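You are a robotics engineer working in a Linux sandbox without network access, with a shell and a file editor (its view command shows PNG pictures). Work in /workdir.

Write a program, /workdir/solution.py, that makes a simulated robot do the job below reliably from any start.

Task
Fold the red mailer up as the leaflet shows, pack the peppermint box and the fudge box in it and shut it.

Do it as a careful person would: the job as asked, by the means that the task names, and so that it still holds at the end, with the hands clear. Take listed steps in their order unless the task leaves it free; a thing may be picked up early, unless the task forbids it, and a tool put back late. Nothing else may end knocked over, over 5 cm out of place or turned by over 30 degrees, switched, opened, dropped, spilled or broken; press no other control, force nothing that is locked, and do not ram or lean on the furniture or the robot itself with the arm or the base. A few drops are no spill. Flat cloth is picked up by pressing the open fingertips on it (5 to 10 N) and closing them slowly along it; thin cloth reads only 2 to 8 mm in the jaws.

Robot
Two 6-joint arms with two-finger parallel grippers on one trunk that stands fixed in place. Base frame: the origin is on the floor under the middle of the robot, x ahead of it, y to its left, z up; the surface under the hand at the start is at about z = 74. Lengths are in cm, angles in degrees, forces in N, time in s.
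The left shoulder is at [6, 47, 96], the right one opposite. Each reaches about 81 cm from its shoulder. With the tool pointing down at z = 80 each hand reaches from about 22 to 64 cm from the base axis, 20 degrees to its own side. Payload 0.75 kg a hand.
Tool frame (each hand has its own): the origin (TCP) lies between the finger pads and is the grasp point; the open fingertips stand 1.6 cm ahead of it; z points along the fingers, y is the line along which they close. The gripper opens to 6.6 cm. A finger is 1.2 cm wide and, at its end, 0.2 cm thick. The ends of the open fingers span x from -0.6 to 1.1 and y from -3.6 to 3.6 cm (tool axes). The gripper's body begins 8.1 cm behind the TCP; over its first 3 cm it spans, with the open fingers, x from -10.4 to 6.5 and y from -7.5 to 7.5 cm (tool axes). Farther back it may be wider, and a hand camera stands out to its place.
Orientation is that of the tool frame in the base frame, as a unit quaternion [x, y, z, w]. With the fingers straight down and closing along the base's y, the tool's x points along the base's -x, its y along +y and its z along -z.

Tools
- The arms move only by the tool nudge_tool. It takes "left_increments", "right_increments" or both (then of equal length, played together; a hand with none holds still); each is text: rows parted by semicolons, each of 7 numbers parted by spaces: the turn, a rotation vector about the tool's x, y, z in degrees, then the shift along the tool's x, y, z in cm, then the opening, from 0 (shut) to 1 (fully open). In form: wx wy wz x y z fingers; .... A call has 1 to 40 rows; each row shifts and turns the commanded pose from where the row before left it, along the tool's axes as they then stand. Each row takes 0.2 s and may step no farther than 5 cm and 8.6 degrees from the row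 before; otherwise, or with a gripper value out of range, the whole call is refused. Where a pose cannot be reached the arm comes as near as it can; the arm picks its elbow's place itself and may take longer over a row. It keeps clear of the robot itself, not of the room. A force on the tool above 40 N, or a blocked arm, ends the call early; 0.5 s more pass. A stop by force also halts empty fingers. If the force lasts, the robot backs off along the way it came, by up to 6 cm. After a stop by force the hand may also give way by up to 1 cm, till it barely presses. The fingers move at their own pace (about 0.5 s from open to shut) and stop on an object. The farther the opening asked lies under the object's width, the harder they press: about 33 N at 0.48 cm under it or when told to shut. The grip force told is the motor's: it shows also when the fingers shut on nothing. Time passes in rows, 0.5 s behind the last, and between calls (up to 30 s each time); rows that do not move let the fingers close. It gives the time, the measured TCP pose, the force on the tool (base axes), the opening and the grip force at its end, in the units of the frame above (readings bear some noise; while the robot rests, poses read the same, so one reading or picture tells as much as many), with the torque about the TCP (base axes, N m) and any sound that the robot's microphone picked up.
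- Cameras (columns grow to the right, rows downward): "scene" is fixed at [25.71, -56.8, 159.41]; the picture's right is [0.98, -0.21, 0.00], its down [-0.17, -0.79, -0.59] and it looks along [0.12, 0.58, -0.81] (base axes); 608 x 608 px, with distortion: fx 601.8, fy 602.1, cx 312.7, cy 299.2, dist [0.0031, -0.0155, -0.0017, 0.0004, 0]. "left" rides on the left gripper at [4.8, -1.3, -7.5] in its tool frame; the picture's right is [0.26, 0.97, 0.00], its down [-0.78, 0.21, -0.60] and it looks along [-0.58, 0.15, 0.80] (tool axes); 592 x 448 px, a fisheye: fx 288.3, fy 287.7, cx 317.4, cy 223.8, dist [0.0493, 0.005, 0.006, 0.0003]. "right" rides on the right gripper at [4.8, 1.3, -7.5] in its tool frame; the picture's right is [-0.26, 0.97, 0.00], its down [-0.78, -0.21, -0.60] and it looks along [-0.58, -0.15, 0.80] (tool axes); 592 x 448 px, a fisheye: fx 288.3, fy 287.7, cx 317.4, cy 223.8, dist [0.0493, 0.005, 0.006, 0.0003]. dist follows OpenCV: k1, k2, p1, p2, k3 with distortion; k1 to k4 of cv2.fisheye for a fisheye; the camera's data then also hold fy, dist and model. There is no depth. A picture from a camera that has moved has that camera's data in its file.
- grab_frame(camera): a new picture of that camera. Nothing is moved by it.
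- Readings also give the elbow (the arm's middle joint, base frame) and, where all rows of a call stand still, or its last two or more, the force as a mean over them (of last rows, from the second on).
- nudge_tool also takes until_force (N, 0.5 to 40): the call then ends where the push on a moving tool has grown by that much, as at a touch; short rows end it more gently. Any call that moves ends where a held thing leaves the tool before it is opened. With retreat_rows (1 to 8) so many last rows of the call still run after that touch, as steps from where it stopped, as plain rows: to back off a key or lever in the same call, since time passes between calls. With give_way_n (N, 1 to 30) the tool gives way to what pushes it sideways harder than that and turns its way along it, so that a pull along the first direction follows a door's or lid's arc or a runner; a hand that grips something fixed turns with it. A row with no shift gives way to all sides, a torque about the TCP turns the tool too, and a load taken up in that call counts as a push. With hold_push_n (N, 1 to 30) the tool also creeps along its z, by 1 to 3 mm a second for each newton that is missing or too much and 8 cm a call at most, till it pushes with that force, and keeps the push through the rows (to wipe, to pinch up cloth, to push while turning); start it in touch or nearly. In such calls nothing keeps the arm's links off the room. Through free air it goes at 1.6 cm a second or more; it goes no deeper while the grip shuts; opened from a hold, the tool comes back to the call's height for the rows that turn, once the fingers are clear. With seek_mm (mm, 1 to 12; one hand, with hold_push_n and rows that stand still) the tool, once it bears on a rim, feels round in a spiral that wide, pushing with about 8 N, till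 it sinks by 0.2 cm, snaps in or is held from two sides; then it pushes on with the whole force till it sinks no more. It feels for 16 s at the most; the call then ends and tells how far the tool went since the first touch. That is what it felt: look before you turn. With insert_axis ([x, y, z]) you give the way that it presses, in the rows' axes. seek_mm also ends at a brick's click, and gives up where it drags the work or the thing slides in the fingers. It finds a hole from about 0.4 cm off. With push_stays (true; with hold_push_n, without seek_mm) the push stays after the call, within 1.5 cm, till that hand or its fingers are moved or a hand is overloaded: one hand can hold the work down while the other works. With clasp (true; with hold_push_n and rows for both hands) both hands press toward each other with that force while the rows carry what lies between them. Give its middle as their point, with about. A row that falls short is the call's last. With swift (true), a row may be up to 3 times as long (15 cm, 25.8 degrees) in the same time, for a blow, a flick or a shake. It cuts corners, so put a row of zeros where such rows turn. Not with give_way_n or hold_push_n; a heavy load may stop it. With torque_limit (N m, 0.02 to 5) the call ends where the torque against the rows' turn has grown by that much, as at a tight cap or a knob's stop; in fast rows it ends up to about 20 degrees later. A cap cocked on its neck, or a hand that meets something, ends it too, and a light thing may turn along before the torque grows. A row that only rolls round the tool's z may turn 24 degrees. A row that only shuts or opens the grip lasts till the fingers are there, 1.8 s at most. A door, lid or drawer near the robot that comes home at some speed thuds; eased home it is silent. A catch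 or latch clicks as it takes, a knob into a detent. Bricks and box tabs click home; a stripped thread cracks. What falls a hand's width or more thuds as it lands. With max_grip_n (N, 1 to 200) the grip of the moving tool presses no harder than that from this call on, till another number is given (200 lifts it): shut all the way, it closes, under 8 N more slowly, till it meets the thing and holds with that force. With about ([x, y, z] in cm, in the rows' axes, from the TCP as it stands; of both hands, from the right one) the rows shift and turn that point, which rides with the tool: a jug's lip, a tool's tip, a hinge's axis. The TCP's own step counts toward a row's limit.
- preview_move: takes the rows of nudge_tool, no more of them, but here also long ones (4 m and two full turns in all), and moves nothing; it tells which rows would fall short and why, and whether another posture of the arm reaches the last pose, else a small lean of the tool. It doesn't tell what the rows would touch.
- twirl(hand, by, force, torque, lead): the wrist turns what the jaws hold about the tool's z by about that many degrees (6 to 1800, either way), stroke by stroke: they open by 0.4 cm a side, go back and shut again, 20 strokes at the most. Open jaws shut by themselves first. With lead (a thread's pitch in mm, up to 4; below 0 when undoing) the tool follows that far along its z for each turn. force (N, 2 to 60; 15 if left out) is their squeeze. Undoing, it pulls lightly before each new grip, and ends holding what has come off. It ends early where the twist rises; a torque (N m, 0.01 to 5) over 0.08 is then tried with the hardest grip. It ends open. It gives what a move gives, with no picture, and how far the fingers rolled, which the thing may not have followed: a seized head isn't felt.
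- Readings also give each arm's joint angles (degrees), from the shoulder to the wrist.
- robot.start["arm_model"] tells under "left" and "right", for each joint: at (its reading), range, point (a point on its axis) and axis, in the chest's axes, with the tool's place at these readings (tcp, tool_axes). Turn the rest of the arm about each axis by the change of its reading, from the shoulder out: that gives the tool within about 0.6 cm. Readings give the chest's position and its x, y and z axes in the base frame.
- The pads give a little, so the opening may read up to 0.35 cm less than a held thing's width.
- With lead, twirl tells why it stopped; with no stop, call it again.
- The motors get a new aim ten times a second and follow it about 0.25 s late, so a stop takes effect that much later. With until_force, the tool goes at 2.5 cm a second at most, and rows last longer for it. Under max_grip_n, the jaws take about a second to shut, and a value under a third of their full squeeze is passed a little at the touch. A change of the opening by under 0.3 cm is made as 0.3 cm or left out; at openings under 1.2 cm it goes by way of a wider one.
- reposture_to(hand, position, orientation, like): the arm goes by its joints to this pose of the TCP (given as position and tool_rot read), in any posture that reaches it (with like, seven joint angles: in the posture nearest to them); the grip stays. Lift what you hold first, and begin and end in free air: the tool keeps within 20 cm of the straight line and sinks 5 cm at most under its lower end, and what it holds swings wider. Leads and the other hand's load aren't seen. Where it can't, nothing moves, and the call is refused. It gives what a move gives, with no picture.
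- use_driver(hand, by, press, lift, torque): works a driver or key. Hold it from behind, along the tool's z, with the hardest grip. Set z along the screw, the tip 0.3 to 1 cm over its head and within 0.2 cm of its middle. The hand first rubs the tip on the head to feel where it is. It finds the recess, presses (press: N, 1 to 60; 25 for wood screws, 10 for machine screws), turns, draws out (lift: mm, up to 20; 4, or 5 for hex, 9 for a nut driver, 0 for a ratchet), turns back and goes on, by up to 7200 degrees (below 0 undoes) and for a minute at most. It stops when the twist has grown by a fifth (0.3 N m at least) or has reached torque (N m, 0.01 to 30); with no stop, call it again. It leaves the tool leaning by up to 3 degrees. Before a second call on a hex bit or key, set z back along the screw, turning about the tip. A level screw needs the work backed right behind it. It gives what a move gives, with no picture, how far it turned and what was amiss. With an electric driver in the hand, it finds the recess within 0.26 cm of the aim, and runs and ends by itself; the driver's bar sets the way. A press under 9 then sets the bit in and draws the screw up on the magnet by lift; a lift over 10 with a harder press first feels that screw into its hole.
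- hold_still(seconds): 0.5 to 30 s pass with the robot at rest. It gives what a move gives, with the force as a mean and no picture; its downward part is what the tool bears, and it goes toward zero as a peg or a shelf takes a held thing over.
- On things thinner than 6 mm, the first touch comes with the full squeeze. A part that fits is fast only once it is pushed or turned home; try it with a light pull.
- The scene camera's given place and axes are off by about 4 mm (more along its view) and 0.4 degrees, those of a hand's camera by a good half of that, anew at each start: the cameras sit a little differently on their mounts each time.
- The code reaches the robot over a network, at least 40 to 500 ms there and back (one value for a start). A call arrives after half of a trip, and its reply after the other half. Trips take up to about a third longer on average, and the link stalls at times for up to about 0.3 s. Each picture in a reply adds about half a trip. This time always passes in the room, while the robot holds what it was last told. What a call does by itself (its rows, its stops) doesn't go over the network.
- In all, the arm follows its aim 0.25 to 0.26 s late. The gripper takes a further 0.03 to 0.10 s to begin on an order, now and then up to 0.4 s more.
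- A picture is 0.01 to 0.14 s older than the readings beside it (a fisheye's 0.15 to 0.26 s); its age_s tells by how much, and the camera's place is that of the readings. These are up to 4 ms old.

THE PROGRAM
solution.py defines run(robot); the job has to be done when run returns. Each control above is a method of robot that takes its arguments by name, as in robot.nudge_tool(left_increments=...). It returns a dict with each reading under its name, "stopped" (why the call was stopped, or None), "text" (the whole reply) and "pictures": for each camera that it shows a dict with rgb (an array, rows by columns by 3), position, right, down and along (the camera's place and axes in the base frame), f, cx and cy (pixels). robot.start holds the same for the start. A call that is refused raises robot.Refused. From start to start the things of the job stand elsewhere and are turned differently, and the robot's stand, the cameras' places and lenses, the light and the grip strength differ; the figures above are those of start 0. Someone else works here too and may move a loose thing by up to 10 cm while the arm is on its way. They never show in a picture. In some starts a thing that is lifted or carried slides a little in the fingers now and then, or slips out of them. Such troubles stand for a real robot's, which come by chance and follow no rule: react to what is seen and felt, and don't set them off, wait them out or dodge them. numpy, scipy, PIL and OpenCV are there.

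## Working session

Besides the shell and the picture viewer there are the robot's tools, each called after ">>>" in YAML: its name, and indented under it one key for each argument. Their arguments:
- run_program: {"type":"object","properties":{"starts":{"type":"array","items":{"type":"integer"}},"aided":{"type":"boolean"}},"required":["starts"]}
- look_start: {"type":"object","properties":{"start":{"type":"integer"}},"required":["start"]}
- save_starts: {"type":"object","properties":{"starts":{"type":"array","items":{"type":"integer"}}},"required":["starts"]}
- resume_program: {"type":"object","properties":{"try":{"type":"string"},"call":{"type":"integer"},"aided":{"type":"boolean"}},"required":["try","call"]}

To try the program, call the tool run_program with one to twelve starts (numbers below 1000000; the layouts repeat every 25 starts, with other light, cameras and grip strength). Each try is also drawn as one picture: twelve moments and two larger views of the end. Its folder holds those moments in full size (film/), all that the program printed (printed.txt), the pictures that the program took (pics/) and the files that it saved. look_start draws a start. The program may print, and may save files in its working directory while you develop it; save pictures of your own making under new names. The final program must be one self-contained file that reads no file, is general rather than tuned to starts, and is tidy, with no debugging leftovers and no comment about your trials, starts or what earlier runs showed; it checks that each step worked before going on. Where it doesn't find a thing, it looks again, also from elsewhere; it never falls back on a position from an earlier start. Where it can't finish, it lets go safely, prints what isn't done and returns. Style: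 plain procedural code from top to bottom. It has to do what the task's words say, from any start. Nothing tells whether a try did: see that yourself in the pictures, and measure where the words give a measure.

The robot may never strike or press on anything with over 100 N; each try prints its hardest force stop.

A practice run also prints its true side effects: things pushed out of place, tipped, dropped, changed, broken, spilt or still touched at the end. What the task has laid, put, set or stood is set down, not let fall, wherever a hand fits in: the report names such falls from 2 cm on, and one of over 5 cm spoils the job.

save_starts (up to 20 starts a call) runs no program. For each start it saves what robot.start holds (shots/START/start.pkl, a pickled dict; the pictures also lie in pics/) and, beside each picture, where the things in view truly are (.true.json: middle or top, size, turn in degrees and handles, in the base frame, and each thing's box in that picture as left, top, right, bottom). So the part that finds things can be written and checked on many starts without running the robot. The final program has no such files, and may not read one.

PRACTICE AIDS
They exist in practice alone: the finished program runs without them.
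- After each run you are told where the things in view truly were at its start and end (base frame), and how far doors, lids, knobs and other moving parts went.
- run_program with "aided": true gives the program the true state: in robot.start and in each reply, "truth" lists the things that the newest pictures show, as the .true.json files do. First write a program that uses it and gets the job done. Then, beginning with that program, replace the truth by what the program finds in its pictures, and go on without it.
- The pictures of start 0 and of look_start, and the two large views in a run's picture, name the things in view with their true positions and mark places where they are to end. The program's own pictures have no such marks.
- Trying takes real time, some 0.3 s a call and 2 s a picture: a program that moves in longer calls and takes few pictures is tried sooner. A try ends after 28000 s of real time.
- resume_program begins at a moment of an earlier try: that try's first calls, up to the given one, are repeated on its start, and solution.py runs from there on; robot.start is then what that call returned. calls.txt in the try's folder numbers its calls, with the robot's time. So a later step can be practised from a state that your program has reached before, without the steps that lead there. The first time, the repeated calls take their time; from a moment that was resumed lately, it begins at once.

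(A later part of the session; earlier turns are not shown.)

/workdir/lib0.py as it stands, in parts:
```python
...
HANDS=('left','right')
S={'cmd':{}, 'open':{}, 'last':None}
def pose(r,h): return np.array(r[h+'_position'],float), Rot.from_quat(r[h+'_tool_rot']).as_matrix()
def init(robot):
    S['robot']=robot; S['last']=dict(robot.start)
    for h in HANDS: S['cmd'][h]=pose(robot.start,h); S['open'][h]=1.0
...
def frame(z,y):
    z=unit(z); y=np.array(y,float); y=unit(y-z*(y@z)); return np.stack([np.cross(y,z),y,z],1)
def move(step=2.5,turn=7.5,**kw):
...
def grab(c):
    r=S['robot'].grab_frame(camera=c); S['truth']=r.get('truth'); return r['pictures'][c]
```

View /workdir/pics/t.png

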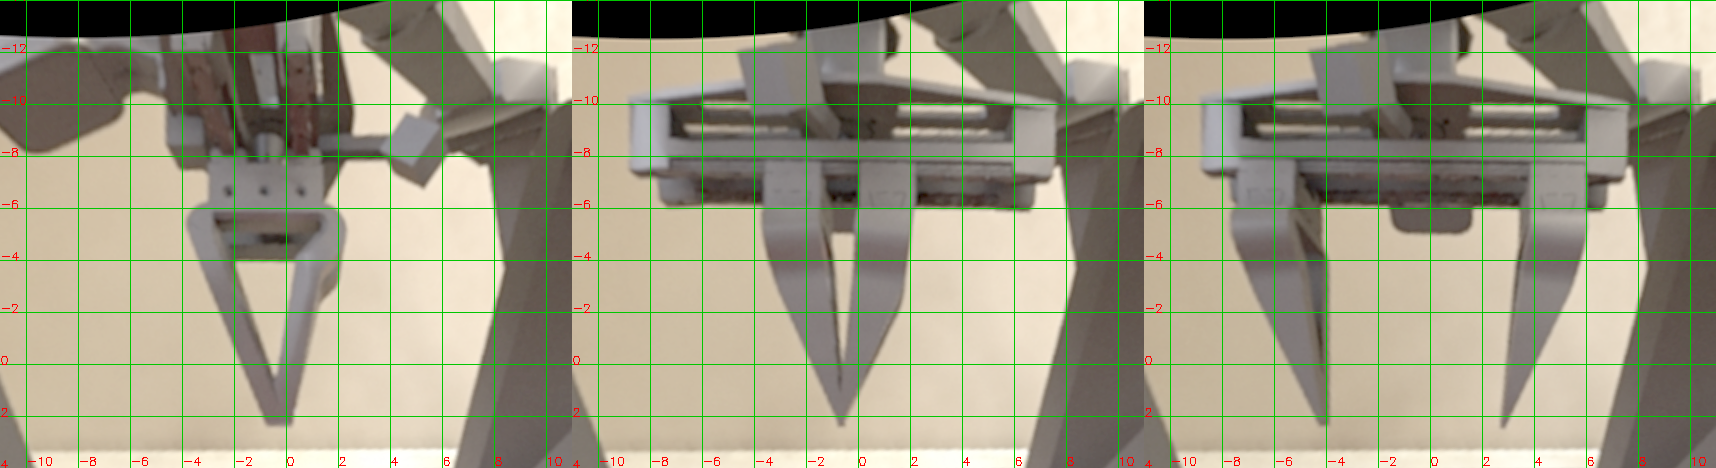

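```bash
cd /workdir
cat > lib1.py <<'E'
A=np.array; K=A([0,0,1.])
SH={'red mailer front wall':'F','red mailer back wall':'B','red mailer lid':'L','red mailer tuck flap':'T'}
for s,a in(('left','l'),('right','r')):
    for n,b in (('front ear','fe'),('back ear','be'),('outer wall','o'),('wall top','t'),('inner wall','i'),('lid wing','w')): SH[f'red mailer {s} {n}']=a+b
LOG=open('log.txt','a')
def log(*a): print(*a,file=LOG,flush=True)
def mframe(truth):
    m=[t for t in truth if t['name']=='red mailer'][0]; a=np.radians(m['yaw']+90)
    S['c']=A([*m['centre'][:2],74.]); S['M']=A([[np.cos(a),-np.sin(a),0],[np.sin(a),np.cos(a),0],[0,0,1]])
def state(tag,r=None):
    r=r or S['last']; s=''
    for t in r.get('truth',[]):
        if t['name']=='red mailer':
            p=S['M'].T@(A(t['centre'])-S['c']); s=f"M({p[0]:.1f},{p[1]:.1f},{p[2]:.1f},y{t['yaw']:.0f},t{t['tilt']}) "+s
        elif t['name'] in SH and abs(t['now'])>0.9: s+=f"{SH[t['name']]}={t['now']:.0f} "
    for h in HANDS:
        p,R=pose(S['last'],h); q=S['M'].T@(p+R[:,2]*1.6-S['c']); f=S['M'].T@A(S['last'][h+'_wrist_force'])
        s+=f"|{h[0]} {q[0]:.1f},{q[1]:.1f},{q[2]:.1f} f{f[0]:.0f},{f[1]:.0f},{f[2]:.0f} "
    log(tag,s)
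def T(p,z,y,o=0.0,fy=0.0):
    """tip point p (mailer frame), tool z and y (mailer frame); fy: which finger (+1,-1,0)"""
    R=S['M']@frame(z,y)
    return (S['c']+S['M']@A(p,float)-R[:,2]*1.6-R[:,1]*fy*3.3*o,R,o)
def side(s,a):
    a=np.radians(a); return [0,-s*np.sin(a),-np.cos(a)],[0,np.cos(a),-s*np.sin(a)]
E
cat lib0.py lib1.py > solution.py; cat >> solution.py <<'E'
def run(robot):
    init(robot); mframe(robot.start['truth'])
    move(left=T([0,27,8],*side(1,55),1,1),right=T([0,-3,8],*side(-1,30),0))
    grab('scene')
    for z in (2,1,0.5,0,-0.5):
        move(left=T([0,27,z],*side(1,55),1,1),right=T([0,-3,z],*side(-1,30),0)); state(f'z{z}')
    grab('left')
    for v in (25,24,23,22,21):
        move(left=T([0,v,-0.5],*side(1,55),1,1),step=0.5); state(f'v{v}')
    grab('left');grab('scene')
    for z in (1,2,3,4):
        move(left=T([0,20.5,z],*side(1,55),1,1),step=0.5); state(f'z{z}')
    grab('scene')
    for v,z in ((18,5),(16,5),(14,5),(12,5),(10,5),(9,5),(10,5),(12,5),(14,5),(18,5),(22,5),(26,5)):
        move(left=T([0,v,z],*side(1,55),1,1),step=1); state(f'v{v}')
        if v==9: grab('scene')
    for i in range(3):
        S['last'].update(robot.hold_still(seconds=5)); state('wait')
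    grab('scene')
E
```

```text
(no output)
```

>>> run_program:
  starts: [7]
  aided: true

```text
start 7: the program ran to its end; ended at 55 s after 37 calls; force stops 0; side effects: post box is still touched; picture: runs/005_start7/film.png
truly, at the start (base frame, cm): red mailer middle [35.3, -4.2, 74.1], turned -81.0 degrees; peppermint box middle [45.3, 26.8, 74.8], turned -57.0 degrees; red mailer inside top [35.7, -4.2, 74.3], turned -81.0 degrees; fudge box middle [53.4, -30.3, 74.9], turned 10.0 degrees; red mailer right wall top middle [38.0, -20.5, 74.1], turned to 0.0 degrees (shut 90.0, open 0.0); red mailer right inner wall middle [38.6, -23.9, 74.1], turned to 0.0 degrees (shut 90.0, open 0.0); red mailer right outer wall middle [37.4, -17.1, 74.1], turned to -0.0 degrees (shut 90.0, open 0.0); red mailer right front ear middle [28.7, -17.5, 74.1], turned to -0.0 degrees (shut 90.0, open 0.0); red mailer right back ear middle [45.8, -14.7, 74.1], turned to 0.0 degrees (shut 90.0, open 0.0); red mailer left front ear middle [24.8, 6.2, 74.1], turned to -0.0 degrees (shut 90.0, open 0.0); red mailer left wall top middle [32.6, 12.0, 74.1], turned to 0.0 degrees (shut 90.0, open 0.0); red mailer left outer wall middle [33.2, 8.6, 74.1], turned to -0.0 degrees (shut 90.0, open 0.0); red mailer left inner wall middle [32.0, 15.4, 74.1], turned to 0.0 degrees (shut 90.0, open 0.0); red mailer front wall middle [26.6, -5.7, 74.1], turned to 0.0 degrees (shut 90.0, open 0.0); red mailer left back ear middle [41.9, 9.0, 74.1], turned to 0.0 degrees (shut 90.0, open 0.0); red mailer back wall middle [44.0, -2.8, 74.1], turned to -0.0 degrees (shut 90.0, open 0.0)
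truly, at the end (base frame, cm): red mailer middle [36.2, -6.7, 74.1], turned -80.0 degrees; peppermint box middle [45.3, 26.8, 74.8], turned -57.0 degrees; red mailer inside top [36.5, -6.6, 74.3], turned -80.0 degrees; fudge box middle [53.4, -30.3, 74.9], turned 10.0 degrees; red mailer front wall middle [27.5, -8.2, 74.2], turned to 0.2 degrees (shut 90.0, open 0.0); red mailer back wall middle [44.8, -5.1, 74.1], turned to 0.0 degrees (shut 90.0, open 0.0); red mailer left inner wall middle [32.7, 12.9, 74.2], turned to 0.6 degrees (shut 90.0, open 0.0); red mailer right outer wall middle [38.4, -19.5, 74.2], turned to 0.0 degrees (shut 90.0, open 0.0); red mailer left wall top middle [33.3, 9.6, 74.2], turned to 0.4 degrees (shut 90.0, open 0.0); red mailer left outer wall middle [33.9, 6.1, 74.2], turned to 0.0 degrees (shut 90.0, open 0.0); red mailer right back ear middle [46.8, -17.0, 74.2], turned to 0.0 degrees (shut 90.0, open 0.0); red mailer right front ear middle [29.7, -20.0, 74.2], turned to -0.0 degrees (shut 90.0, open 0.0); red mailer right wall top middle [39.0, -22.9, 74.2], turned to -0.0 degrees (shut 90.0, open 0.0); red mailer left back ear middle [42.6, 6.7, 74.2], turned to 0.0 degrees (shut 90.0, open 0.0); red mailer left front ear middle [25.5, 3.6, 74.2], turned to -0.0 degrees (shut 90.0, open 0.0); red mailer lid middle [53.3, -3.6, 74.1], turned to -0.0 degrees (shut 90.0, open 0.0)
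truly, parts that move: red mailer right wall top turns from 90 (shut) to 0 (open) degrees: 0 at the start, 0 to 0 on the way, -0 at the end; red mailer right inner wall turns from 90 (shut) to 0 (open) degrees: 0 at the start, 0 to 0 on the way, -0 at the end; red mailer right outer wall turns from 90 (shut) to 0 (open) degrees: -0 at the start, -0 to 0.2 on the way, 0 at the end; red mailer right front ear turns from 90 (shut) to 0 (open) degrees: -0 at the start, -0 to -0 on the way, -0 at the end; red mailer right back ear turns from 90 (shut) to 0 (open) degrees: 0 at the start, 0 to 0 on the way, 0 at the end; red mailer left front ear turns from 90 (shut) to 0 (open) degrees: -0 at the start, -0 to -0 on the way, -0 at the end; red mailer left wall top turns from 90 (shut) to 0 (open) degrees: 0 at the start, 0 to 3.3 on the way, 0.4 at the end; red mailer left outer wall turns from 90 (shut) to 0 (open) degrees: -0 at the start, -0 to 0.2 on the way, 0 at the end
```

```bash
cd /workdir; cat $(ls -d runs/* | tail -1)/log.txt
```

```text
z2 M(0.0,0.0,0.1,y-81,t0) |l -0.2,24.9,5.1 f-6,5,8 |r 0.5,-2.9,2.7 f4,1,4 
z1 M(0.0,0.0,0.1,y-81,t0) |l -0.3,25.0,4.1 f-7,3,8 |r 0.3,-2.9,1.6 f1,-0,4 
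z0.5 M(0.0,0.0,0.1,y-81,t0) |l -0.2,24.9,3.6 f-7,3,10 |r 0.3,-2.9,1.0 f-2,-2,4 
z0 M(0.0,0.0,0.1,y-81,t0) |l -0.2,24.9,3.2 f-7,3,9 |r 0.3,-2.9,0.6 f-0,-1,6 
z-0.5 M(0.0,0.0,0.1,y-81,t0) |l -0.2,24.9,2.7 f-7,6,12 |r 0.2,-2.9,0.2 f-2,-2,6 
v25 M(0.0,0.0,0.1,y-81,t0) |l -0.1,23.0,2.7 f-6,11,10 |r 0.3,-2.9,0.2 f-2,-3,7 
v24 M(0.0,0.0,0.1,y-81,t0) |l 0.2,22.5,2.7 f-7,16,9 |r 0.3,-2.9,0.2 f-3,-3,6 
v23 M(0.2,-0.3,0.1,y-80,t0) |l 0.2,21.4,2.7 f-5,17,12 |r 0.4,-3.1,0.2 f-3,-6,8 
v22 M(0.4,-1.2,0.1,y-80,t0) |l 0.3,20.5,2.7 f-6,21,16 |r 0.6,-3.3,0.2 f-4,-9,12 
v21 M(0.5,-2.2,0.1,y-80,t0) |l 0.3,19.5,2.7 f-6,21,15 |r 0.7,-3.3,0.2 f-4,-9,11 
z1 M(0.4,-2.6,0.1,y-79,t0) |l -0.3,19.1,2.7 f-1,7,-11 |r 0.6,-3.2,0.2 f-2,-6,7 
z2 M(0.5,-2.7,0.1,y-80,t0) li=3 lt=3 |l -0.2,18.9,3.7 f5,1,-13 |r 0.6,-3.2,0.2 f-3,-7,8 
z3 M(0.5,-2.7,0.1,y-80,t0) |l -0.1,18.6,5.1 f5,-3,-12 |r 0.6,-3.2,0.2 f-2,-4,6 
z4 M(0.5,-2.7,0.1,y-80,t0) |l -0.0,18.4,6.1 f7,-5,-12 |r 0.6,-3.1,0.2 f-2,-5,7 
v18 M(0.5,-2.7,0.1,y-80,t0) |l -0.5,16.5,6.8 f-1,3,-10 |r 0.6,-3.1,0.2 f-2,-4,7 
v16 M(0.5,-2.6,0.1,y-80,t0) |l -0.2,14.2,7.8 f-5,8,1 |r 0.6,-3.1,0.2 f-2,-4,7 
v14 M(0.5,-2.6,0.1,y-80,t0) |l -0.1,12.1,8.1 f-6,10,6 |r 0.6,-3.1,0.2 f-1,-4,7 
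v12 M(0.5,-2.6,0.1,y-80,t0) |l -0.0,10.1,8.2 f-8,11,5 |r 0.6,-3.1,0.2 f-1,-4,7 
v10 M(0.5,-2.6,0.1,y-80,t0) |l -0.0,8.2,8.2 f-7,11,4 |r 0.6,-3.1,0.2 f-0,-3,6 
v9 M(0.5,-2.6,0.1,y-80,t0) |l -0.0,7.1,8.2 f-6,11,4 |r 0.6,-3.1,0.2 f-1,-3,7 
v10 M(0.5,-2.6,0.1,y-80,t0) |l 0.1,7.9,7.7 f3,-7,-1 |r 0.6,-3.1,0.2 f-1,-5,7 
v12 M(0.5,-2.6,0.1,y-80,t0) |l -0.1,10.1,6.7 f7,-11,-9 |r 0.6,-3.1,0.2 f-1,-4,7 
v14 M(0.5,-2.6,0.1,y-80,t0) |l -0.1,12.0,6.8 f6,-10,-10 |r 0.6,-3.1,0.2 f-1,-3,6 
v18 M(0.5,-2.6,0.1,y-80,t0) |l -0.1,16.0,7.0 f7,-9,-12 |r 0.6,-3.1,0.2 f-1,-3,6 
v22 M(0.5,-2.6,0.1,y-80,t0) |l -0.1,19.9,7.2 f7,-8,-11 |r 0.6,-3.0,0.2 f-2,-4,6 
v26 M(0.5,-2.6,0.1,y-80,t0) |l -0.1,23.8,7.3 f8,-7,-12 |r 0.6,-3.0,0.2 f0,-4,7 
wait M(0.5,-2.6,0.1,y-80,t0) |l -0.1,23.9,7.3 f5,-4,-9 |r 0.6,-3.0,0.2 f1,-3,6 
wait M(0.5,-2.6,0.1,y-80,t0) |l -0.2,24.0,7.4 f4,-3,-8 |r 0.6,-3.0,0.1 f-1,-2,7 
wait M(0.5,-2.6,0.1,y-80,t0) |l -0.2,24.0,7.4 f2,-3,-6 |r 0.6,-3.0,0.1 f-0,-3,7 
```

```bash
cd /workdir; cat lib0.py lib1.py > solution.py; cat >> solution.py <<'E'
def run(robot):
    init(robot); mframe(robot.start['truth'])
    move(left=T([0,27,8],*side(1,45),1,1),right=T([0,3,8],*side(-1,40),0))
    grab('scene')
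    for z in (1,-0.5):
        move(left=T([0,26,z],*side(1,45),1,1),right=T([0,3,z*3],*side(-1,40),0)); state(f'z{z}')
    for v in (24,23,22.5):
        move(left=T([0,v,-0.3],*side(1,45),1,1),step=0.5); state(f'v{v}')
    for v,z in ((22.3,0.7),(22.2,1.5),(22.0,2.3),(21.5,3),(21,3.7),(20,4.5)):
        move(left=T([0,v,z],*side(1,45),1,1),step=0.5); state(f'v{v} z{z}')
    grab('scene')
    for v,z in ((18,5),(16,5),(14,5),(12,5),(10,5),(9,5),(10,5),(12,5),(14,5),(18,5),(22,5),(26,5)):
        move(left=T([0,v,z],*side(1,45),1,1),step=1); state(f'v{v}')
        if v==9: grab('scene')
    for i in range(3):
        S['last'].update(robot.hold_still(seconds=5)); state('wait')
    grab('scene')
E
```

```text
(no output)
```

>>> run_program:
  starts: [7]
  aided: true

```text
start 7: the program ran to its end; ended at 52 s after 31 calls; force stops 1, the hardest at 46 N; side effects: post box is still touched; picture: runs/006_start7/film.png
truly, at the start (base frame, cm): red mailer middle [35.3, -4.2, 74.1], turned -81.0 degrees; peppermint box middle [45.3, 26.8, 74.8], turned -57.0 degrees; red mailer inside top [35.7, -4.2, 74.3], turned -81.0 degrees; fudge box middle [53.4, -30.3, 74.9], turned 10.0 degrees; red mailer right wall top middle [38.0, -20.5, 74.1], turned to 0.0 degrees (shut 90.0, open 0.0); red mailer right inner wall middle [38.6, -23.9, 74.1], turned to 0.0 degrees (shut 90.0, open 0.0); red mailer right outer wall middle [37.4, -17.1, 74.1], turned to -0.0 degrees (shut 90.0, open 0.0); red mailer right front ear middle [28.7, -17.5, 74.1], turned to -0.0 degrees (shut 90.0, open 0.0); red mailer right back ear middle [45.8, -14.7, 74.1], turned to 0.0 degrees (shut 90.0, open 0.0); red mailer left front ear middle [24.8, 6.2, 74.1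], turned to -0.0 degrees (shut 90.0, open 0.0); red mailer left wall top middle [32.6, 12.0, 74.1], turned to 0.0 degrees (shut 90.0, open 0.0); red mailer left outer wall middle [33.2, 8.6, 74.1], turned to -0.0 degrees (shut 90.0, open 0.0); red mailer left inner wall middle [32.0, 15.4, 74.1], turned to 0.0 degrees (shut 90.0, open 0.0); red mailer front wall middle [26.6, -5.7, 74.1], turned to 0.0 degrees (shut 90.0, open 0.0); red mailer left back ear middle [41.9, 9.0, 74.1], turned to 0.0 degrees (shut 90.0, open 0.0); red mailer back wall middle [44.0, -2.8, 74.1], turned to -0.0 degrees (shut 90.0, open 0.0)
truly, at the end (base frame, cm): red mailer middle [35.7, -3.6, 74.1], turned -80.0 degrees; peppermint box middle [45.3, 26.8, 74.8], turned -57.0 degrees; red mailer inside top [36.1, -3.5, 74.3], turned -80.0 degrees; fudge box middle [53.4, -30.3, 74.9], turned 10.0 degrees; red mailer front wall middle [27.0, -5.1, 74.2], turned to 0.1 degrees (shut 90.0, open 0.0); red mailer back wall middle [44.4, -2.1, 74.1], turned to -0.0 degrees (shut 90.0, open 0.0); red mailer left inner wall middle [32.3, 16.0, 74.2], turned to -0.0 degrees (shut 90.0, open 0.0); red mailer left outer wall middle [33.5, 9.2, 74.2], turned to 0.0 degrees (shut 90.0, open 0.0); red mailer left wall top middle [32.9, 12.6, 74.2], turned to -0.0 degrees (shut 90.0, open 0.0); red mailer left front ear middle [25.1, 6.7, 74.2], turned to 0.0 degrees (shut 90.0, open 0.0); red mailer left back ear middle [42.2, 9.7, 74.2], turned to 0.0 degrees (shut 90.0, open 0.0); red mailer right outer wall middle [37.9, -16.4, 74.2], turned to 0.0 degrees (shut 90.0, open 0.0); red mailer right front ear middle [29.2, -16.9, 74.2], turned to -0.0 degrees (shut 90.0, open 0.0); red mailer right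 back ear middle [46.2, -14.0, 74.2], turned to 0.0 degrees (shut 90.0, open 0.0); red mailer lid middle [52.9, -0.7, 74.1], turned to 0.0 degrees (shut 90.0, open 0.0); red mailer right wall top middle [38.5, -19.9, 74.2], turned to 0.0 degrees (shut 90.0, open 0.0)
truly, parts that move: red mailer right wall top turns from 90 (shut) to 0 (open) degrees: 0 at the start, 0 to 0 on the way, 0 at the end; red mailer right inner wall turns from 90 (shut) to 0 (open) degrees: 0 at the start, 0 to 0 on the way, 0 at the end; red mailer right outer wall turns from 90 (shut) to 0 (open) degrees: -0 at the start, -0 to -0 on the way, 0 at the end; red mailer right front ear turns from 90 (shut) to 0 (open) degrees: -0 at the start, -0 to -0 on the way, -0 at the end; red mailer right back ear turns from 90 (shut) to 0 (open) degrees: 0 at the start, 0 to 0 on the way, 0 at the end; red mailer left front ear turns from 90 (shut) to 0 (open) degrees: -0 at the start, -0 to -0 on the way, 0 at the end; red mailer left wall top turns from 90 (shut) to 0 (open) degrees: 0 at the start, 0 to 0 on the way, -0 at the end; red mailer left outer wall turns from 90 (shut) to 0 (open) degrees: -0 at the start, -0 to -0 on the way, 0 at the end
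STOP stopped in row 5 (left hand): the force on the tool passed its limit at 46 N (the readings are from after the stop); the commanded pose is now the measured one
```

```bash
cd /workdir; cat $(ls -d runs/* | tail -1)/log.txt
```

```text
z1 M(0.0,0.0,0.1,y-81,t0) |l -0.2,23.7,3.8 f-6,6,7 |r -0.1,2.9,3.3 f-10,-9,5 
z-0.5 M(0.4,0.4,0.1,y-81,t0) |l -0.1,23.6,2.4 f-7,9,14 |r 0.3,3.3,0.1 f-10,-7,12 
v24 M(0.4,0.5,0.1,y-81,t0) |l 0.1,22.3,2.4 f3,-4,1 |r 0.4,3.5,0.1 f0,2,1 
v23 M(0.4,0.5,0.1,y-81,t0) |l 0.2,22.5,2.4 f-5,14,8 |r 0.4,3.5,0.1 f1,1,2 
v22.5 M(0.4,0.5,0.1,y-81,t0) |l 0.3,22.5,2.3 f-11,29,19 |r 0.4,3.5,0.1 f-0,0,1 
v22.3 z0.7 M(0.5,0.5,0.2,y-80,t0) |l -0.1,21.9,2.5 f-1,3,-10 |r 0.4,3.5,0.1 f-1,1,1 
v22.2 z1.5 M(0.5,0.5,0.1,y-80,t0) |l -0.1,21.8,3.3 f-0,2,-10 |r 0.4,3.5,0.1 f1,1,1 
v22.0 z2.3 M(0.5,0.5,0.1,y-80,t0) |l -0.2,21.6,3.9 f-0,2,-9 |r 0.4,3.5,0.1 f4,1,1 
v21.5 z3 M(0.5,0.5,0.1,y-80,t0) |l -0.2,21.2,4.6 f-1,3,-10 |r 0.4,3.5,0.1 f2,2,0 
v21 z3.7 M(0.5,0.5,0.1,y-80,t0) |l -0.1,20.6,5.3 f-2,4,-9 |r 0.4,3.5,0.1 f2,2,0 
v20 z4.5 M(0.5,0.5,0.1,y-80,t0) |l -0.0,19.7,6.1 f-1,3,-10 |r 0.4,3.5,0.1 f2,1,1 
v18 M(0.5,0.5,0.1,y-80,t0) |l 0.1,17.6,6.9 f-3,5,-5 |r 0.4,3.5,0.1 f1,1,1 
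v16 M(0.5,0.5,0.1,y-80,t0) |l 0.4,15.4,7.9 f-6,10,4 |r 0.4,3.5,0.1 f2,1,1 
v14 M(0.5,0.5,0.1,y-80,t0) |l 0.4,13.4,7.9 f-7,10,4 |r 0.4,3.5,0.1 f2,2,0 
v12 M(0.5,0.5,0.1,y-80,t0) |l 0.5,11.5,7.9 f-6,11,4 |r 0.4,3.5,0.1 f1,1,0 
v10 M(0.5,0.5,0.1,y-80,t0) |l 0.6,9.5,7.8 f-6,11,4 |r 0.4,3.5,0.1 f2,1,0 
v9 M(0.5,0.5,0.1,y-80,t0) |l 0.7,8.4,7.8 f-7,12,4 |r 0.4,3.5,0.1 f1,1,1 
v10 M(0.5,0.5,0.1,y-80,t0) |l 0.8,9.1,7.4 f3,-8,-0 |r 0.4,3.5,0.1 f0,0,-0 
v12 M(0.5,0.5,0.1,y-80,t0) |l 0.5,11.2,6.4 f7,-11,-9 |r 0.4,3.5,0.1 f2,0,1 
v14 M(0.5,0.5,0.1,y-80,t0) |l 0.5,13.3,6.5 f8,-11,-9 |r 0.4,3.5,0.1 f1,-0,1 
v18 M(0.5,0.5,0.1,y-80,t0) |l 0.4,17.2,6.7 f8,-9,-8 |r 0.4,3.5,0.1 f1,1,1 
v22 M(0.5,0.5,0.1,y-80,t0) |l 0.4,21.2,6.8 f7,-8,-10 |r 0.4,3.5,0.1 f0,1,2 
v26 M(0.5,0.5,0.1,y-80,t0) |l 0.3,25.1,7.1 f9,-8,-10 |r 0.4,3.5,0.1 f1,1,1 
wait M(0.5,0.5,0.1,y-80,t0) |l 0.2,25.2,7.1 f5,-6,-8 |r 0.4,3.5,0.1 f1,0,1 
wait M(0.5,0.5,0.1,y-80,t0) |l 0.2,25.3,7.2 f4,-4,-8 |r 0.4,3.5,0.1 f-1,-0,0 
wait M(0.5,0.5,0.1,y-80,t0) |l 0.2,25.3,7.2 f3,-3,-6 |r 0.4,3.5,0.1 f0,0,1 
```

```bash
cd /workdir
cat lib0.py lib1.py > solution.py; cat >> solution.py <<'E'
def run(robot):
    init(robot); mframe(robot.start['truth'])
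    rng=np.random.default_rng(int(S['c'][0]*10)); data=[]
    def rec(pics):
        d={'cmd':dict(S['cmd']),'r':{k:v for k,v in S['last'].items() if k not in('pictures','truth','text')},'open':dict(S['open'])}
        if pics: d['pics']={h:grab(h) for h in HANDS}
        data.append(d)
    for i in range(16):
        g={}
        for h,s in(('left',1),('right',-1)):
            z,y=side(s,rng.uniform(15,55)); R=frame(z,y)
            R=Rot.from_euler('z',rng.uniform(-35,35),degrees=True).as_matrix()@R@Rot.from_euler('z',-s*rng.uniform(-20,100),degrees=True).as_matrix()
            g[h]=T([rng.uniform(-3,10),s*rng.uniform(9,20),rng.uniform(6,16)],R[:,2],R[:,1],1.0 if i%4 else 0.0)
        move(**g); rec(True)
        for j in range(2):
            move(**{h:(g[h][0]+rng.normal(0,0.8,3),g[h][1]) for h in g}); rec(j==1 and i%2)
    pickle.dump({'data':data,'start':robot.start},open('cal.pkl','wb'))
E
```

```text
(no output)
```

>>> run_program:
  starts: [7,0]
  aided: true

```text
start 7: the program ran to its end; ended at 96 s after 96 calls; force stops 0; side effects: none; picture: runs/007_start7/film.png
truly, at the start (base frame, cm): red mailer middle [35.3, -4.2, 74.1], turned -81.0 degrees; peppermint box middle [45.3, 26.8, 74.8], turned -57.0 degrees; red mailer inside top [35.7, -4.2, 74.3], turned -81.0 degrees; fudge box middle [53.4, -30.3, 74.9], turned 10.0 degrees; red mailer right wall top middle [38.0, -20.5, 74.1], turned to 0.0 degrees (shut 90.0, open 0.0); red mailer right inner wall middle [38.6, -23.9, 74.1], turned to 0.0 degrees (shut 90.0, open 0.0); red mailer right outer wall middle [37.4, -17.1, 74.1], turned to -0.0 degrees (shut 90.0, open 0.0); red mailer right front ear middle [28.7, -17.5, 74.1], turned to -0.0 degrees (shut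 90.0, open 0.0); red mailer right back ear middle [45.8, -14.7, 74.1], turned to 0.0 degrees (shut 90.0, open 0.0); red mailer left front ear middle [24.8, 6.2, 74.1], turned to -0.0 degrees (shut 90.0, open 0.0); red mailer left wall top middle [32.6, 12.0, 74.1], turned to 0.0 degrees (shut 90.0, open 0.0); red mailer left outer wall middle [33.2, 8.6, 74.1], turned to -0.0 degrees (shut 90.0, open 0.0); red mailer left inner wall middle [32.0, 15.4, 74.1], turned to 0.0 degrees (shut 90.0, open 0.0); red mailer front wall middle [26.6, -5.7, 74.1], turned to 0.0 degrees (shut 90.0, open 0.0); red mailer left back ear middle [41.9, 9.0, 74.1], turned to 0.0 degrees (shut 90.0, open 0.0); red mailer back wall middle [44.0, -2.8, 74.1], turned to -0.0 degrees (shut 90.0, open 0.0)
truly, at the end (base frame, cm): red mailer middle [35.3, -4.2, 74.1], turned -81.0 degrees; peppermint box middle [45.3, 26.8, 74.8], turned -57.0 degrees; red mailer inside top [35.7, -4.2, 74.3], turned -81.0 degrees; fudge box middle [53.4, -30.3, 74.9], turned 10.0 degrees; red mailer right back ear middle [45.8, -14.7, 74.1], turned to 0.0 degrees (shut 90.0, open 0.0); red mailer left back ear middle [41.9, 9.0, 74.1], turned to 0.0 degrees (shut 90.0, open 0.0); red mailer right wall top middle [38.0, -20.5, 74.1], turned to 0.0 degrees (shut 90.0, open 0.0); red mailer right inner wall middle [38.6, -23.9, 74.1], turned to 0.0 degrees (shut 90.0, open 0.0); red mailer right outer wall middle [37.4, -17.1, 74.1], turned to -0.0 degrees (shut 90.0, open 0.0); red mailer left lid wing middle [50.7, 9.5, 74.1], turned to 0.0 degrees (shut 90.0, open 0.0); red mailer left wall top middle [32.6, 12.0, 74.1], turned to 0.0 degrees (shut 90.0, open 0.0); red mailer left outer wall middle [33.2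, 8.6, 74.1], turned to -0.0 degrees (shut 90.0, open 0.0); red mailer left inner wall middle [32.0, 15.4, 74.1], turned to 0.0 degrees (shut 90.0, open 0.0); red mailer right lid wing middle [54.3, -12.3, 74.1], turned to 0.0 degrees (shut 90.0, open 0.0); red mailer right front ear middle [28.7, -17.5, 74.1], turned to -0.0 degrees (shut 90.0, open 0.0); red mailer back wall middle [44.0, -2.8, 74.1], turned to -0.0 degrees (shut 90.0, open 0.0)
truly, parts that move: red mailer right wall top turns from 90 (shut) to 0 (open) degrees: 0 at the start, 0 to 0 on the way, 0 at the end; red mailer right inner wall turns from 90 (shut) to 0 (open) degrees: 0 at the start, 0 to 0 on the way, 0 at the end; red mailer right outer wall turns from 90 (shut) to 0 (open) degrees: -0 at the start, -0 to -0 on the way, -0 at the end; red mailer right front ear turns from 90 (shut) to 0 (open) degrees: -0 at the start, -0 to -0 on the way, -0 at the end; red mailer right back ear turns from 90 (shut) to 0 (open) degrees: 0 at the start, 0 to 0 on the way, 0 at the end; red mailer left front ear turns from 90 (shut) to 0 (open) degrees: -0 at the start, -0 to -0 on the way, -0 at the end; red mailer left wall top turns from 90 (shut) to 0 (open) degrees: 0 at the start, 0 to 0 on the way, 0 at the end; red mailer left outer wall turns from 90 (shut) to 0 (open) degrees: -0 at the start, -0 to -0 on the way, -0 at the end

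start 0: the program ran to its end; ended at 101 s after 96 calls; force stops 0; side effects: none; picture: runs/007_start0/film.png
truly, at the start (base frame, cm): red mailer middle [31.7, -3.4, 74.1], turned -98.0 degrees; peppermint box middle [57.1, 24.1, 74.8], turned 10.0 degrees; red mailer inside top [32.1, -3.4, 74.3], turned -98.0 degrees; fudge box middle [39.4, -33.9, 74.9], turned 30.0 degrees; red mailer right outer wall middle [29.8, -16.2, 74.1], turned to -0.0 degrees (shut 90.0, open 0.0); red mailer right wall top middle [29.3, -19.7, 74.1], turned to 0.0 degrees (shut 90.0, open 0.0); red mailer right back ear middle [38.5, -16.5, 74.1], turned to 0.0 degrees (shut 90.0, open 0.0); red mailer right inner wall middle [28.8, -23.1, 74.1], turned to 0.0 degrees (shut 90.0, open 0.0); red mailer right front ear middle [21.4, -14.0, 74.1], turned to -0.0 degrees (shut 90.0, open 0.0); red mailer back wall middle [40.4, -4.6, 74.1], turned to -0.0 degrees (shut 90.0, open 0.0); red mailer left front ear middle [24.8, 9.7, 74.1], turned to -0.0 degrees (shut 90.0, open 0.0); red mailer left outer wall middle [33.5, 9.5, 74.1], turned to -0.0 degrees (shut 90.0, open 0.0); red mailer front wall middle [23.0, -2.1, 74.1], turned to 0.0 degrees (shut 90.0, open 0.0); red mailer right lid wing middle [47.4, -16.8, 74.1], turned to 0.0 degrees (shut 90.0, open 0.0); red mailer left wall top middle [34.0, 12.9, 74.1], turned to 0.0 degrees (shut 90.0, open 0.0); red mailer left inner wall middle [34.5, 16.3, 74.1], turned to 0.0 degrees (shut 90.0, open 0.0)
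truly, at the end (base frame, cm): red mailer middle [31.7, -3.4, 74.1], turned -98.0 degrees; peppermint box middle [57.1, 24.1, 74.8], turned 10.0 degrees; red mailer inside top [32.1, -3.4, 74.3], turned -98.0 degrees; fudge box middle [39.4, -33.9, 74.9], turned 30.0 degrees; red mailer left outer wall middle [33.5, 9.5, 74.1], turned to -0.0 degrees (shut 90.0, open 0.0); red mailer left wall top middle [34.0, 12.9, 74.1], turned to 0.0 degrees (shut 90.0, open 0.0); red mailer left back ear middle [42.0, 7.3, 74.1], turned to 0.0 degrees (shut 90.0, open 0.0); red mailer left inner wall middle [34.5, 16.3, 74.1], turned to 0.0 degrees (shut 90.0, open 0.0); red mailer left front ear middle [24.8, 9.7, 74.1], turned to -0.0 degrees (shut 90.0, open 0.0); red mailer right back ear middle [38.5, -16.5, 74.1], turned to 0.0 degrees (shut 90.0, open 0.0); red mailer right outer wall middle [29.8, -16.2, 74.1], turned to -0.0 degrees (shut 90.0, open 0.0); red mailer right wall top middle [29.3, -19.7, 74.1], turned to 0.0 degrees (shut 90.0, open 0.0); red mailer back wall middle [40.4, -4.6, 74.1], turned to -0.0 degrees (shut 90.0, open 0.0); red mailer right inner wall middle [28.8, -23.1, 74.1], turned to 0.0 degrees (shut 90.0, open 0.0); red mailer front wall middle [23.0, -2.1, 74.1], turned to 0.0 degrees (shut 90.0, open 0.0); red mailer right lid wing middle [47.4, -16.8, 74.1], turned to 0.0 degrees (shut 90.0, open 0.0)
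truly, parts that move: red mailer right outer wall turns from 90 (shut) to 0 (open) degrees: -0 at the start, -0 to -0 on the way, -0 at the end; red mailer right wall top turns from 90 (shut) to 0 (open) degrees: 0 at the start, 0 to 0 on the way, 0 at the end; red mailer right back ear turns from 90 (shut) to 0 (open) degrees: 0 at the start, 0 to 0 on the way, 0 at the end; red mailer right inner wall turns from 90 (shut) to 0 (open) degrees: 0 at the start, 0 to 0 on the way, 0 at the end; red mailer right front ear turns from 90 (shut) to 0 (open) degrees: -0 at the start, -0 to -0 on the way, -0 at the end; red mailer back wall turns from 90 (shut) to 0 (open) degrees: -0 at the start, -0 to -0 on the way, -0 at the end; red mailer left front ear turns from 90 (shut) to 0 (open) degrees: -0 at the start, -0 to -0 on the way, -0 at the end; red mailer left outer wall turns from 90 (shut) to 0 (open) degrees: -0 at the start, -0 to -0 on the way, -0 at the end
```

```bash
cd /workdir; ls runs
```

```text
003_start0
004_start7
005_start7
006_start7
007_start0
007_start7
```

```bash
cd /workdir; cat > kin.py <<'E'
import numpy as np
from scipy.spatial.transform import Rotation as Rot
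UP,FORE,HANDL,BEND=30.594,30.0,20.0,np.arctan2(6,30)
SIDE={'left':1,'right':-1}
def rz(a): c,s=np.cos(a),np.sin(a); return np.array([[c,-s,0],[s,c,0],[0,0,1.]])
def ry(a): c,s=np.cos(a),np.sin(a); return np.array([[c,0,s],[0,1.,0],[-s,0,c]])
def rx(a): c,s=np.cos(a),np.sin(a); return np.array([[1.,0,0],[0,c,-s],[0,s,c]])
def chain(h,q):
    s=SIDE[h]; sh=np.array([6,47.*s,96]); R1=rz(-s*q[0]); el=sh+UP*(R1@ry(q[1]+BEND))[:,2]
    R3=R1@ry(q[1]+q[2]); wr=el+FORE*R3[:,2]; R4=R3@rz(-s*q[3]); R6=R4@ry(q[4])@rz(-s*q[5])
    p=wr+HANDL*R6[:,2]
    pts=np.array([sh,sh,el,wr,wr,wr]); ax=np.array([[0,0,-s],R1[:,1],R1[:,1],-s*R3[:,2],R4[:,1],-s*R6[:,2]])
    return p,R6,pts,ax
def fk(h,q): return chain(h,q)[:2]
def jac(h,q,at=None):
    p,R,pts,ax=chain(h,q); p=p if at is None else at
    return np.vstack([np.cross(ax,p-pts).T,ax.T])
def ik(h,p,R,near):
    s=SIDE[h]; w=p-HANDL*R[:,2]-np.array([6,47.*s,96]); a=np.arctan2(w[1],w[0]); r=np.hypot(w[0],w[1]); d=min(np.linalg.norm(w),UP+FORE-1e-3)
    t=np.arctan2(r,w[2]); u=t-np.arccos((UP**2+d*d-FORE**2)/(2*UP*d)); f=t+np.arccos((FORE**2+d*d-UP**2)/(2*FORE*d))
    W=(rz(a)@ry(f)).T@R; b=np.arccos(np.clip(W[2,2],-1,1)); r4=np.arctan2(W[1,2],W[0,2]); r6=np.arctan2(W[2,1],-W[2,0])
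    c=[np.array([-s*a,u-BEND,f-u+BEND,-s*(r4+k),b*(1-2*(k>0)),-s*(r6+k)]) for k in (0,np.pi)]
    c=[(x+np.pi)%(2*np.pi)-np.pi for x in c]
    return min(c,key=lambda x:np.abs(x-near).sum())
def joints(r,h): return np.radians(np.delete(r[h+'_joint angles'],2))
E
cat > t.py <<'E'
from kin import *
import pickle
np.set_printoptions(precision=2,suppress=True,linewidth=170)
for run in ('007_start7','007_start0'):
  D=pickle.load(open(f'runs/{run}/cal.pkl','rb'))['data']
  for h in SIDE:
    E=[];TA=[];DQ=[];prev=None;ER=[]
    for d in D:
        r=d['r'];q=joints(r,h);p,R=fk(h,q);pm=np.array(r[h+'_position']);Rm=Rot.from_quat(r[h+'_tool_rot']).as_matrix()
        ER.append([*(R.T@(pm-p)),*np.degrees(Rot.from_matrix(R.T@Rm).as_rotvec())])
        qc=ik(h,*d['cmd'][h],q); E.append(np.degrees(qc-q)); J=jac(h,q); J[:3]/=100
        TA.append(J.T@np.r_[r[h+'_wrist_force'],r[h+'_ft_torque']]); DQ.append(np.degrees(qc-(prev if prev is not None else qc))); prev=qc
    E,TA,DQ=map(np.array,(E,TA,DQ))
    print(run,h,'fk err',np.mean(ER,0),np.std(ER,0))
    for j in range(6):
        k=np.polyfit(E[:,j],TA[:,j],1); big=np.abs(DQ[:,j])>3
        print(' j',j,'Nm/deg',k,'res',np.std(TA[:,j]-np.polyval(k,E[:,j])).round(2),'e+',E[big&(DQ[:,j]>0),j].mean().round(2),E[big&(DQ[:,j]>0),j].std().round(2),'e-',E[big&(DQ[:,j]<0),j].mean().round(2),E[big&(DQ[:,j]<0),j].std().round(2),'range',E[:,j].min().round(2),E[:,j].max().round(2))
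E
python3 t.py
```

```text
007_start7 left fk err [-0.    0.02 -0.06  0.01 -0.06 -0.05] [0.04 0.03 0.03 0.05 0.06 0.07]
 j 0 Nm/deg [ 0.09 -0.14] res 1.13 e+ 1.98 1.1 e- 2.1 0.47 range -0.36 3.44
 j 1 Nm/deg [-0.31 -0.26] res 1.98 e+ -0.87 1.27 e- -3.95 1.57 range -6.6 0.79
 j 2 Nm/deg [-1.29 -0.05] res 2.69 e+ 0.45 1.13 e- -1.41 1.29 range -3.8 2.22
 j 3 Nm/deg [ 0.   -0.08] res 0.53 e+ -1.59 25.38 e- -12.74 6.33 range -24.16 56.99
 j 4 Nm/deg [0.03 0.27] res 1.68 e+ 2.35 4.81 e- -2.5 6.03 range -13.36 6.36
 j 5 Nm/deg [-0. -0.] res 0.07 e+ 9.52 4.75 e- 0.32 23.69 range -60.86 19.29
007_start7 right fk err [ 0.02 -0.02 -0.04  0.02 -0.04  0.04] [0.03 0.04 0.03 0.06 0.05 0.06]
 j 0 Nm/deg [-0.13 -0.24] res 1.05 e+ -1.0 3.3 e- -1.63 1.34 range -6.17 3.42
 j 1 Nm/deg [0.1 0.7] res 1.38 e+ 0.02 2.04 e- -1.17 1.53 range -5.25 7.64
 j 2 Nm/deg [-0.01  0.23] res 3.73 e+ 4.73 2.81 e- 3.12 6.08 range -9.03 13.82
 j 3 Nm/deg [-0.03 -0.08] res 0.56 e+ 4.62 4.58 e- -0.87 3.93 range -6.97 9.21
 j 4 Nm/deg [-0.07 -0.22] res 2.19 e+ 0.47 5.52 e- -3.92 5.02 range -10.4 7.78
 j 5 Nm/deg [ 0.   -0.05] res 0.06 e+ 22.98 10.49 e- 18.82 8.6 range -0.41 36.35
007_start0 left fk err [ 0.01  0.02 -0.04 -0.01 -0.05 -0.05] [0.03 0.03 0.03 0.05 0.06 0.06]
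 j 0 Nm/deg [-1.08 -0.12] res 1.21 e+ 0.19 0.07 e- -0.26 0.07 range -0.33 0.33
 j 1 Nm/deg [-0.65  0.56] res 1.43 e+ 0.55 0.18 e- -1.35 0.3 range -1.81 0.9
 j 2 Nm/deg [-5.36  1.08] res 1.66 e+ 0.62 0.44 e- -0.48 0.27 range -1.05 1.11
 j 3 Nm/deg [0.34 0.06] res 0.52 e+ 0.44 0.72 e- -0.74 0.18 range -1.03 1.4
 j 4 Nm/deg [2.49 0.43] res 1.9 e+ 0.09 0.31 e- -0.37 0.33 range -0.98 0.6
 j 5 Nm/deg [0.02 0.  ] res 0.06 e+ 0.3 0.57 e- -0.6 0.54 range -1.65 1.02
007_start0 right fk err [-0.   -0.03 -0.05  0.   -0.04  0.05] [0.04 0.03 0.02 0.06 0.05 0.06]
 j 0 Nm/deg [-1.65  0.02] res 0.74 e+ 0.39 0.16 e- -0.24 0.14 range -0.54 0.64
 j 1 Nm/deg [-1.24  0.34] res 0.91 e+ 0.72 0.12 e- -0.8 0.26 range -1.28 0.88
 j 2 Nm/deg [-4.88  0.89] res 1.14 e+ 0.61 0.18 e- -0.33 0.16 range -0.62 0.88
 j 3 Nm/deg [ 0.05 -0.06] res 0.38 e+ 1.34 1.85 e- -0.26 0.56 range -2.42 4.76
 j 4 Nm/deg [0.15 0.05] res 1.06 e+ 0.13 0.19 e- -0.31 0.28 range -0.82 0.58
 j 5 Nm/deg [0.01 0.  ] res 0.07 e+ 0.48 0.95 e- -0.99 1.22 range -3.99 2.71
```

```bash
cd /workdir; sed -i 's/30.594,30.0,20.0/30.594,30.0,19.95/' kin.py; cat > t.py <<'E'
from kin import *
import pickle
np.set_printoptions(precision=1,suppress=True,linewidth=170)
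D=pickle.load(open(f'runs/007_start7/cal.pkl','rb'))['data']
for i,d in enumerate(D[:36:3]):
    s=''
    for h in SIDE:
        r=d['r'];q=joints(r,h);qc=ik(h,*d['cmd'][h],q); s+=f"{np.degrees(q).round()} {np.degrees(qc-q)} | "
    print(i,s, r['clock'])
print(set(k for d in D for k in d['r']))
D=pickle.load(open(f'runs/007_start0/cal.pkl','rb'))['data']
h='left';prev=None
for d in D[:14]:
    r=d['r'];q=joints(r,h);qc=ik(h,*d['cmd'][h],q);J=jac(h,q); J[:3]/=100
    if prev is not None: print(np.degrees(qc-prev),np.degrees(qc-q),J.T@np.r_[r[h+'_wrist_force'],r[h+'_ft_torque']])
    prev=qc
E
python3 t.py
```

```text
0 [ 23.  32. 103.  57.  60.  31.] [-0.3  0.8  0.3 -0.  -0.4  0.1] | [ 36.  22. 103.  18.  56.  -6.] [-0.3  0.7  0.4  0.3  0.1 -0.2] |  3.1
1 [45. 24. 96. 27. 53. 68.] [ 0.2 -1.5 -0.4 -0.4  0.3  0.2] | [ 36.  28. 101.  30.  52.  83.] [ 0.   0.6  0.2  0.2 -0.2  0.3] |  9.1
2 [ 46.  24. 119. 154.  18.  10.] [ 0.1  0.7  0.4  0.2  0.1 -0. ] | [ 28.  27.  88.  32.  70. -31.] [-0.1 -1.2  0.  -0.  -0.2 -0.4] |  16.7
3 [ 51.  14. 125. 124.   2.  33.] [  3.4  -6.    1.   43.8 -11.3 -46.9] | [ 25.  26. 106.  50.  55.  17.] [-0.7 -2.9  7.8  7.5 -7.4 20.1] |  22.1
4 [40. 31. 83. 26. 47. 57.] [ 2.8  0.2 -1.8 -9.   5.1  5.4] | [27. 30. 93. 35. 42. 44.] [-2.9  0.3  6.6 -3.4 -2.5 25.5] |  28.4
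5 [38. 25. 96. 29. 41. 96.] [  2.7  -2.8  -0.9 -10.9   4.8   7.7] | [39. 29. 94. 13. 54. 36.] [-3.6  3.3 -3.2  6.   7.5 19.7] |  33.2
6 [42. 27. 95. 34. 50. -2.] [ 2.6 -0.5 -0.7 -9.2  4.3  6.5] | [ 31.  28. 102.  66.  44. -41.] [-1.3  0.7  4.9  5.3 -9.1 19.4] |  40.3
7 [ 29.  31.  96.  68.  56. -18.] [ 1.7 -2.1  0.6 -9.8  0.1  7.5] | [ 33.  27. 104.  54.  41.  28.] [-1.   0.1  1.6 -1.1 -5.1 26.9] |  45.3
8 [ 42.  10. 138. 136.  34.  20.] [  1.5  -6.5   0.4 -14.6  -9.6  12. ] | [ 22.  14. 108.  41.  49.  37.] [-0.1 -2.6  5.2 -4.1 -3.6 29.7] |  52.4
9 [ 29.  24. 112.  80.  39.   9.] [  1.7  -2.8  -0.9 -16.1  -1.3  12.3] | [ 28.  13. 108.  26.  48.  -4.] [ 0.1  0.3  0.9 -1.9  2.7 28.3] |  57.4
10 [ 32.  28. 116.  90.  41.  52.] [  1.   -3.6   1.8 -13.8  -2.8  11.3] | [ 17.  25.  94.  48.  78. -44.] [ -3.4  -3.7  13.    9.3 -10.   14.8] |  63.1
11 [ 33.  31. 100.  38.  42.  95.] [  2.   -1.8  -0.4 -12.1   4.1   8.7] | [ 27.   6. 120.  26.  39.  63.] [ 3.4 -0.5 -0.2 -6.9  5.  36.3] |  69.3
{'right_joint angles', "left joints allow a turn about the tool's z of", 'left_ft_torque', 'clock', 'left hand out of reach, approached as far as the arm can', 'left_wrist_force', 'left_tool_rot', 'chest axes', 'left_elbow', 'left_width', 'chest position', 'right_wrist_force', "right joints allow a turn about the tool's z of", 'left_position', 'right_grip_force', 'right_tool_rot', 'left_joint angles', 'right_width', 'right_elbow', 'arm_model', 'left_grip_force', 'right_ft_torque', 'stopped', 'right_position'}
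[-0.6 -1.2  3.4  0.5 -0.7 -2.3] [-0.3 -0.6  0.3 -0.4 -0.3  0.2] [-1.5 -0.1 -2.7  0.7 -1.8  0. ]
[ 1.   3.  -5.3 -0.4  0.4  2.6] [ 0.3  0.8 -0.9 -0.7  0.1  0.7] [ 2.7  0.5  4.1 -1.   2.9  0. ]
[ -2.7  -7.8   2.9 -13.2   2.7 -78.9] [-0.  -1.7  0.4 -0.6 -0.3 -0.2] [-2.5  0.4 -4.2  0.9 -3.4  0.1]
[ 0.2  1.8 -3.1 -0.3  0.8  1.1] [ 0.2  0.2 -1.  -0.7  0.4  0.3] [ 1.3  1.7  4.  -1.   2.   0. ]
[-0.6 -1.3  0.9 -0.3  0.7 -0. ] [-0.1 -1.1  0.4 -0.6 -0.1  0.2] [-0.9  0.7 -2.1  0.5 -2.4  0.1]
[ 16.1 -13.5  10.  -24.6 -15.1 108.2] [ 0.3 -1.4 -0.5 -0.7  0.2  0.8] [-0.1  3.4  2.6 -0.4  0.2  0. ]
[-0.5  2.  -3.7 -0.3  1.8  0.2] [-0.1  0.7 -0.6 -0.5  0.2  0.5] [ 1.1  1.2  5.  -0.3  2.9  0. ]
[ 0.7 -1.7  7.3  1.2 -5.4 -1.7] [ 0.2 -1.   0.6 -0.2 -0.5  0.2] [-1.  -0.2 -3.8  0.2 -2.3 -0. ]
[-13.3 -10.1  32.2  66.7 -12.3 -38.5] [-0.3 -1.1  0.7  0.5 -0.  -0.5] [-1.1  1.4 -2.8  0.7 -1.8 -0.1]
[-0.4  0.3 -1.6 -1.8  0.3  2. ] [-0.1 -0.9 -0.4 -0.7 -0.2  0.3] [ 0.6  2.9  3.  -0.8 -0.5  0. ]
[ 1.3 -1.  -0.9 -1.3 -0.7  3. ] [ 0.4 -1.2 -0.3 -0.4 -0.8  0.2] [-0.2  3.3  2.6 -0.7 -0.3  0. ]
[  7.1   3.7   5.9  20.8 -19.4 -50.1] [ 0.1  0.8  0.8  1.4 -0.7 -1.8] [-0.6 -2.1 -2.4  0.3  0.4 -0.1]
[ 2.1  0.7  1.7  8.9 -0.2 -7.6] [ 0.3  0.7  0.7  1.5 -0.6 -1.6] [-0.5 -1.9 -2.1  0.3  0.5 -0. ]
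```

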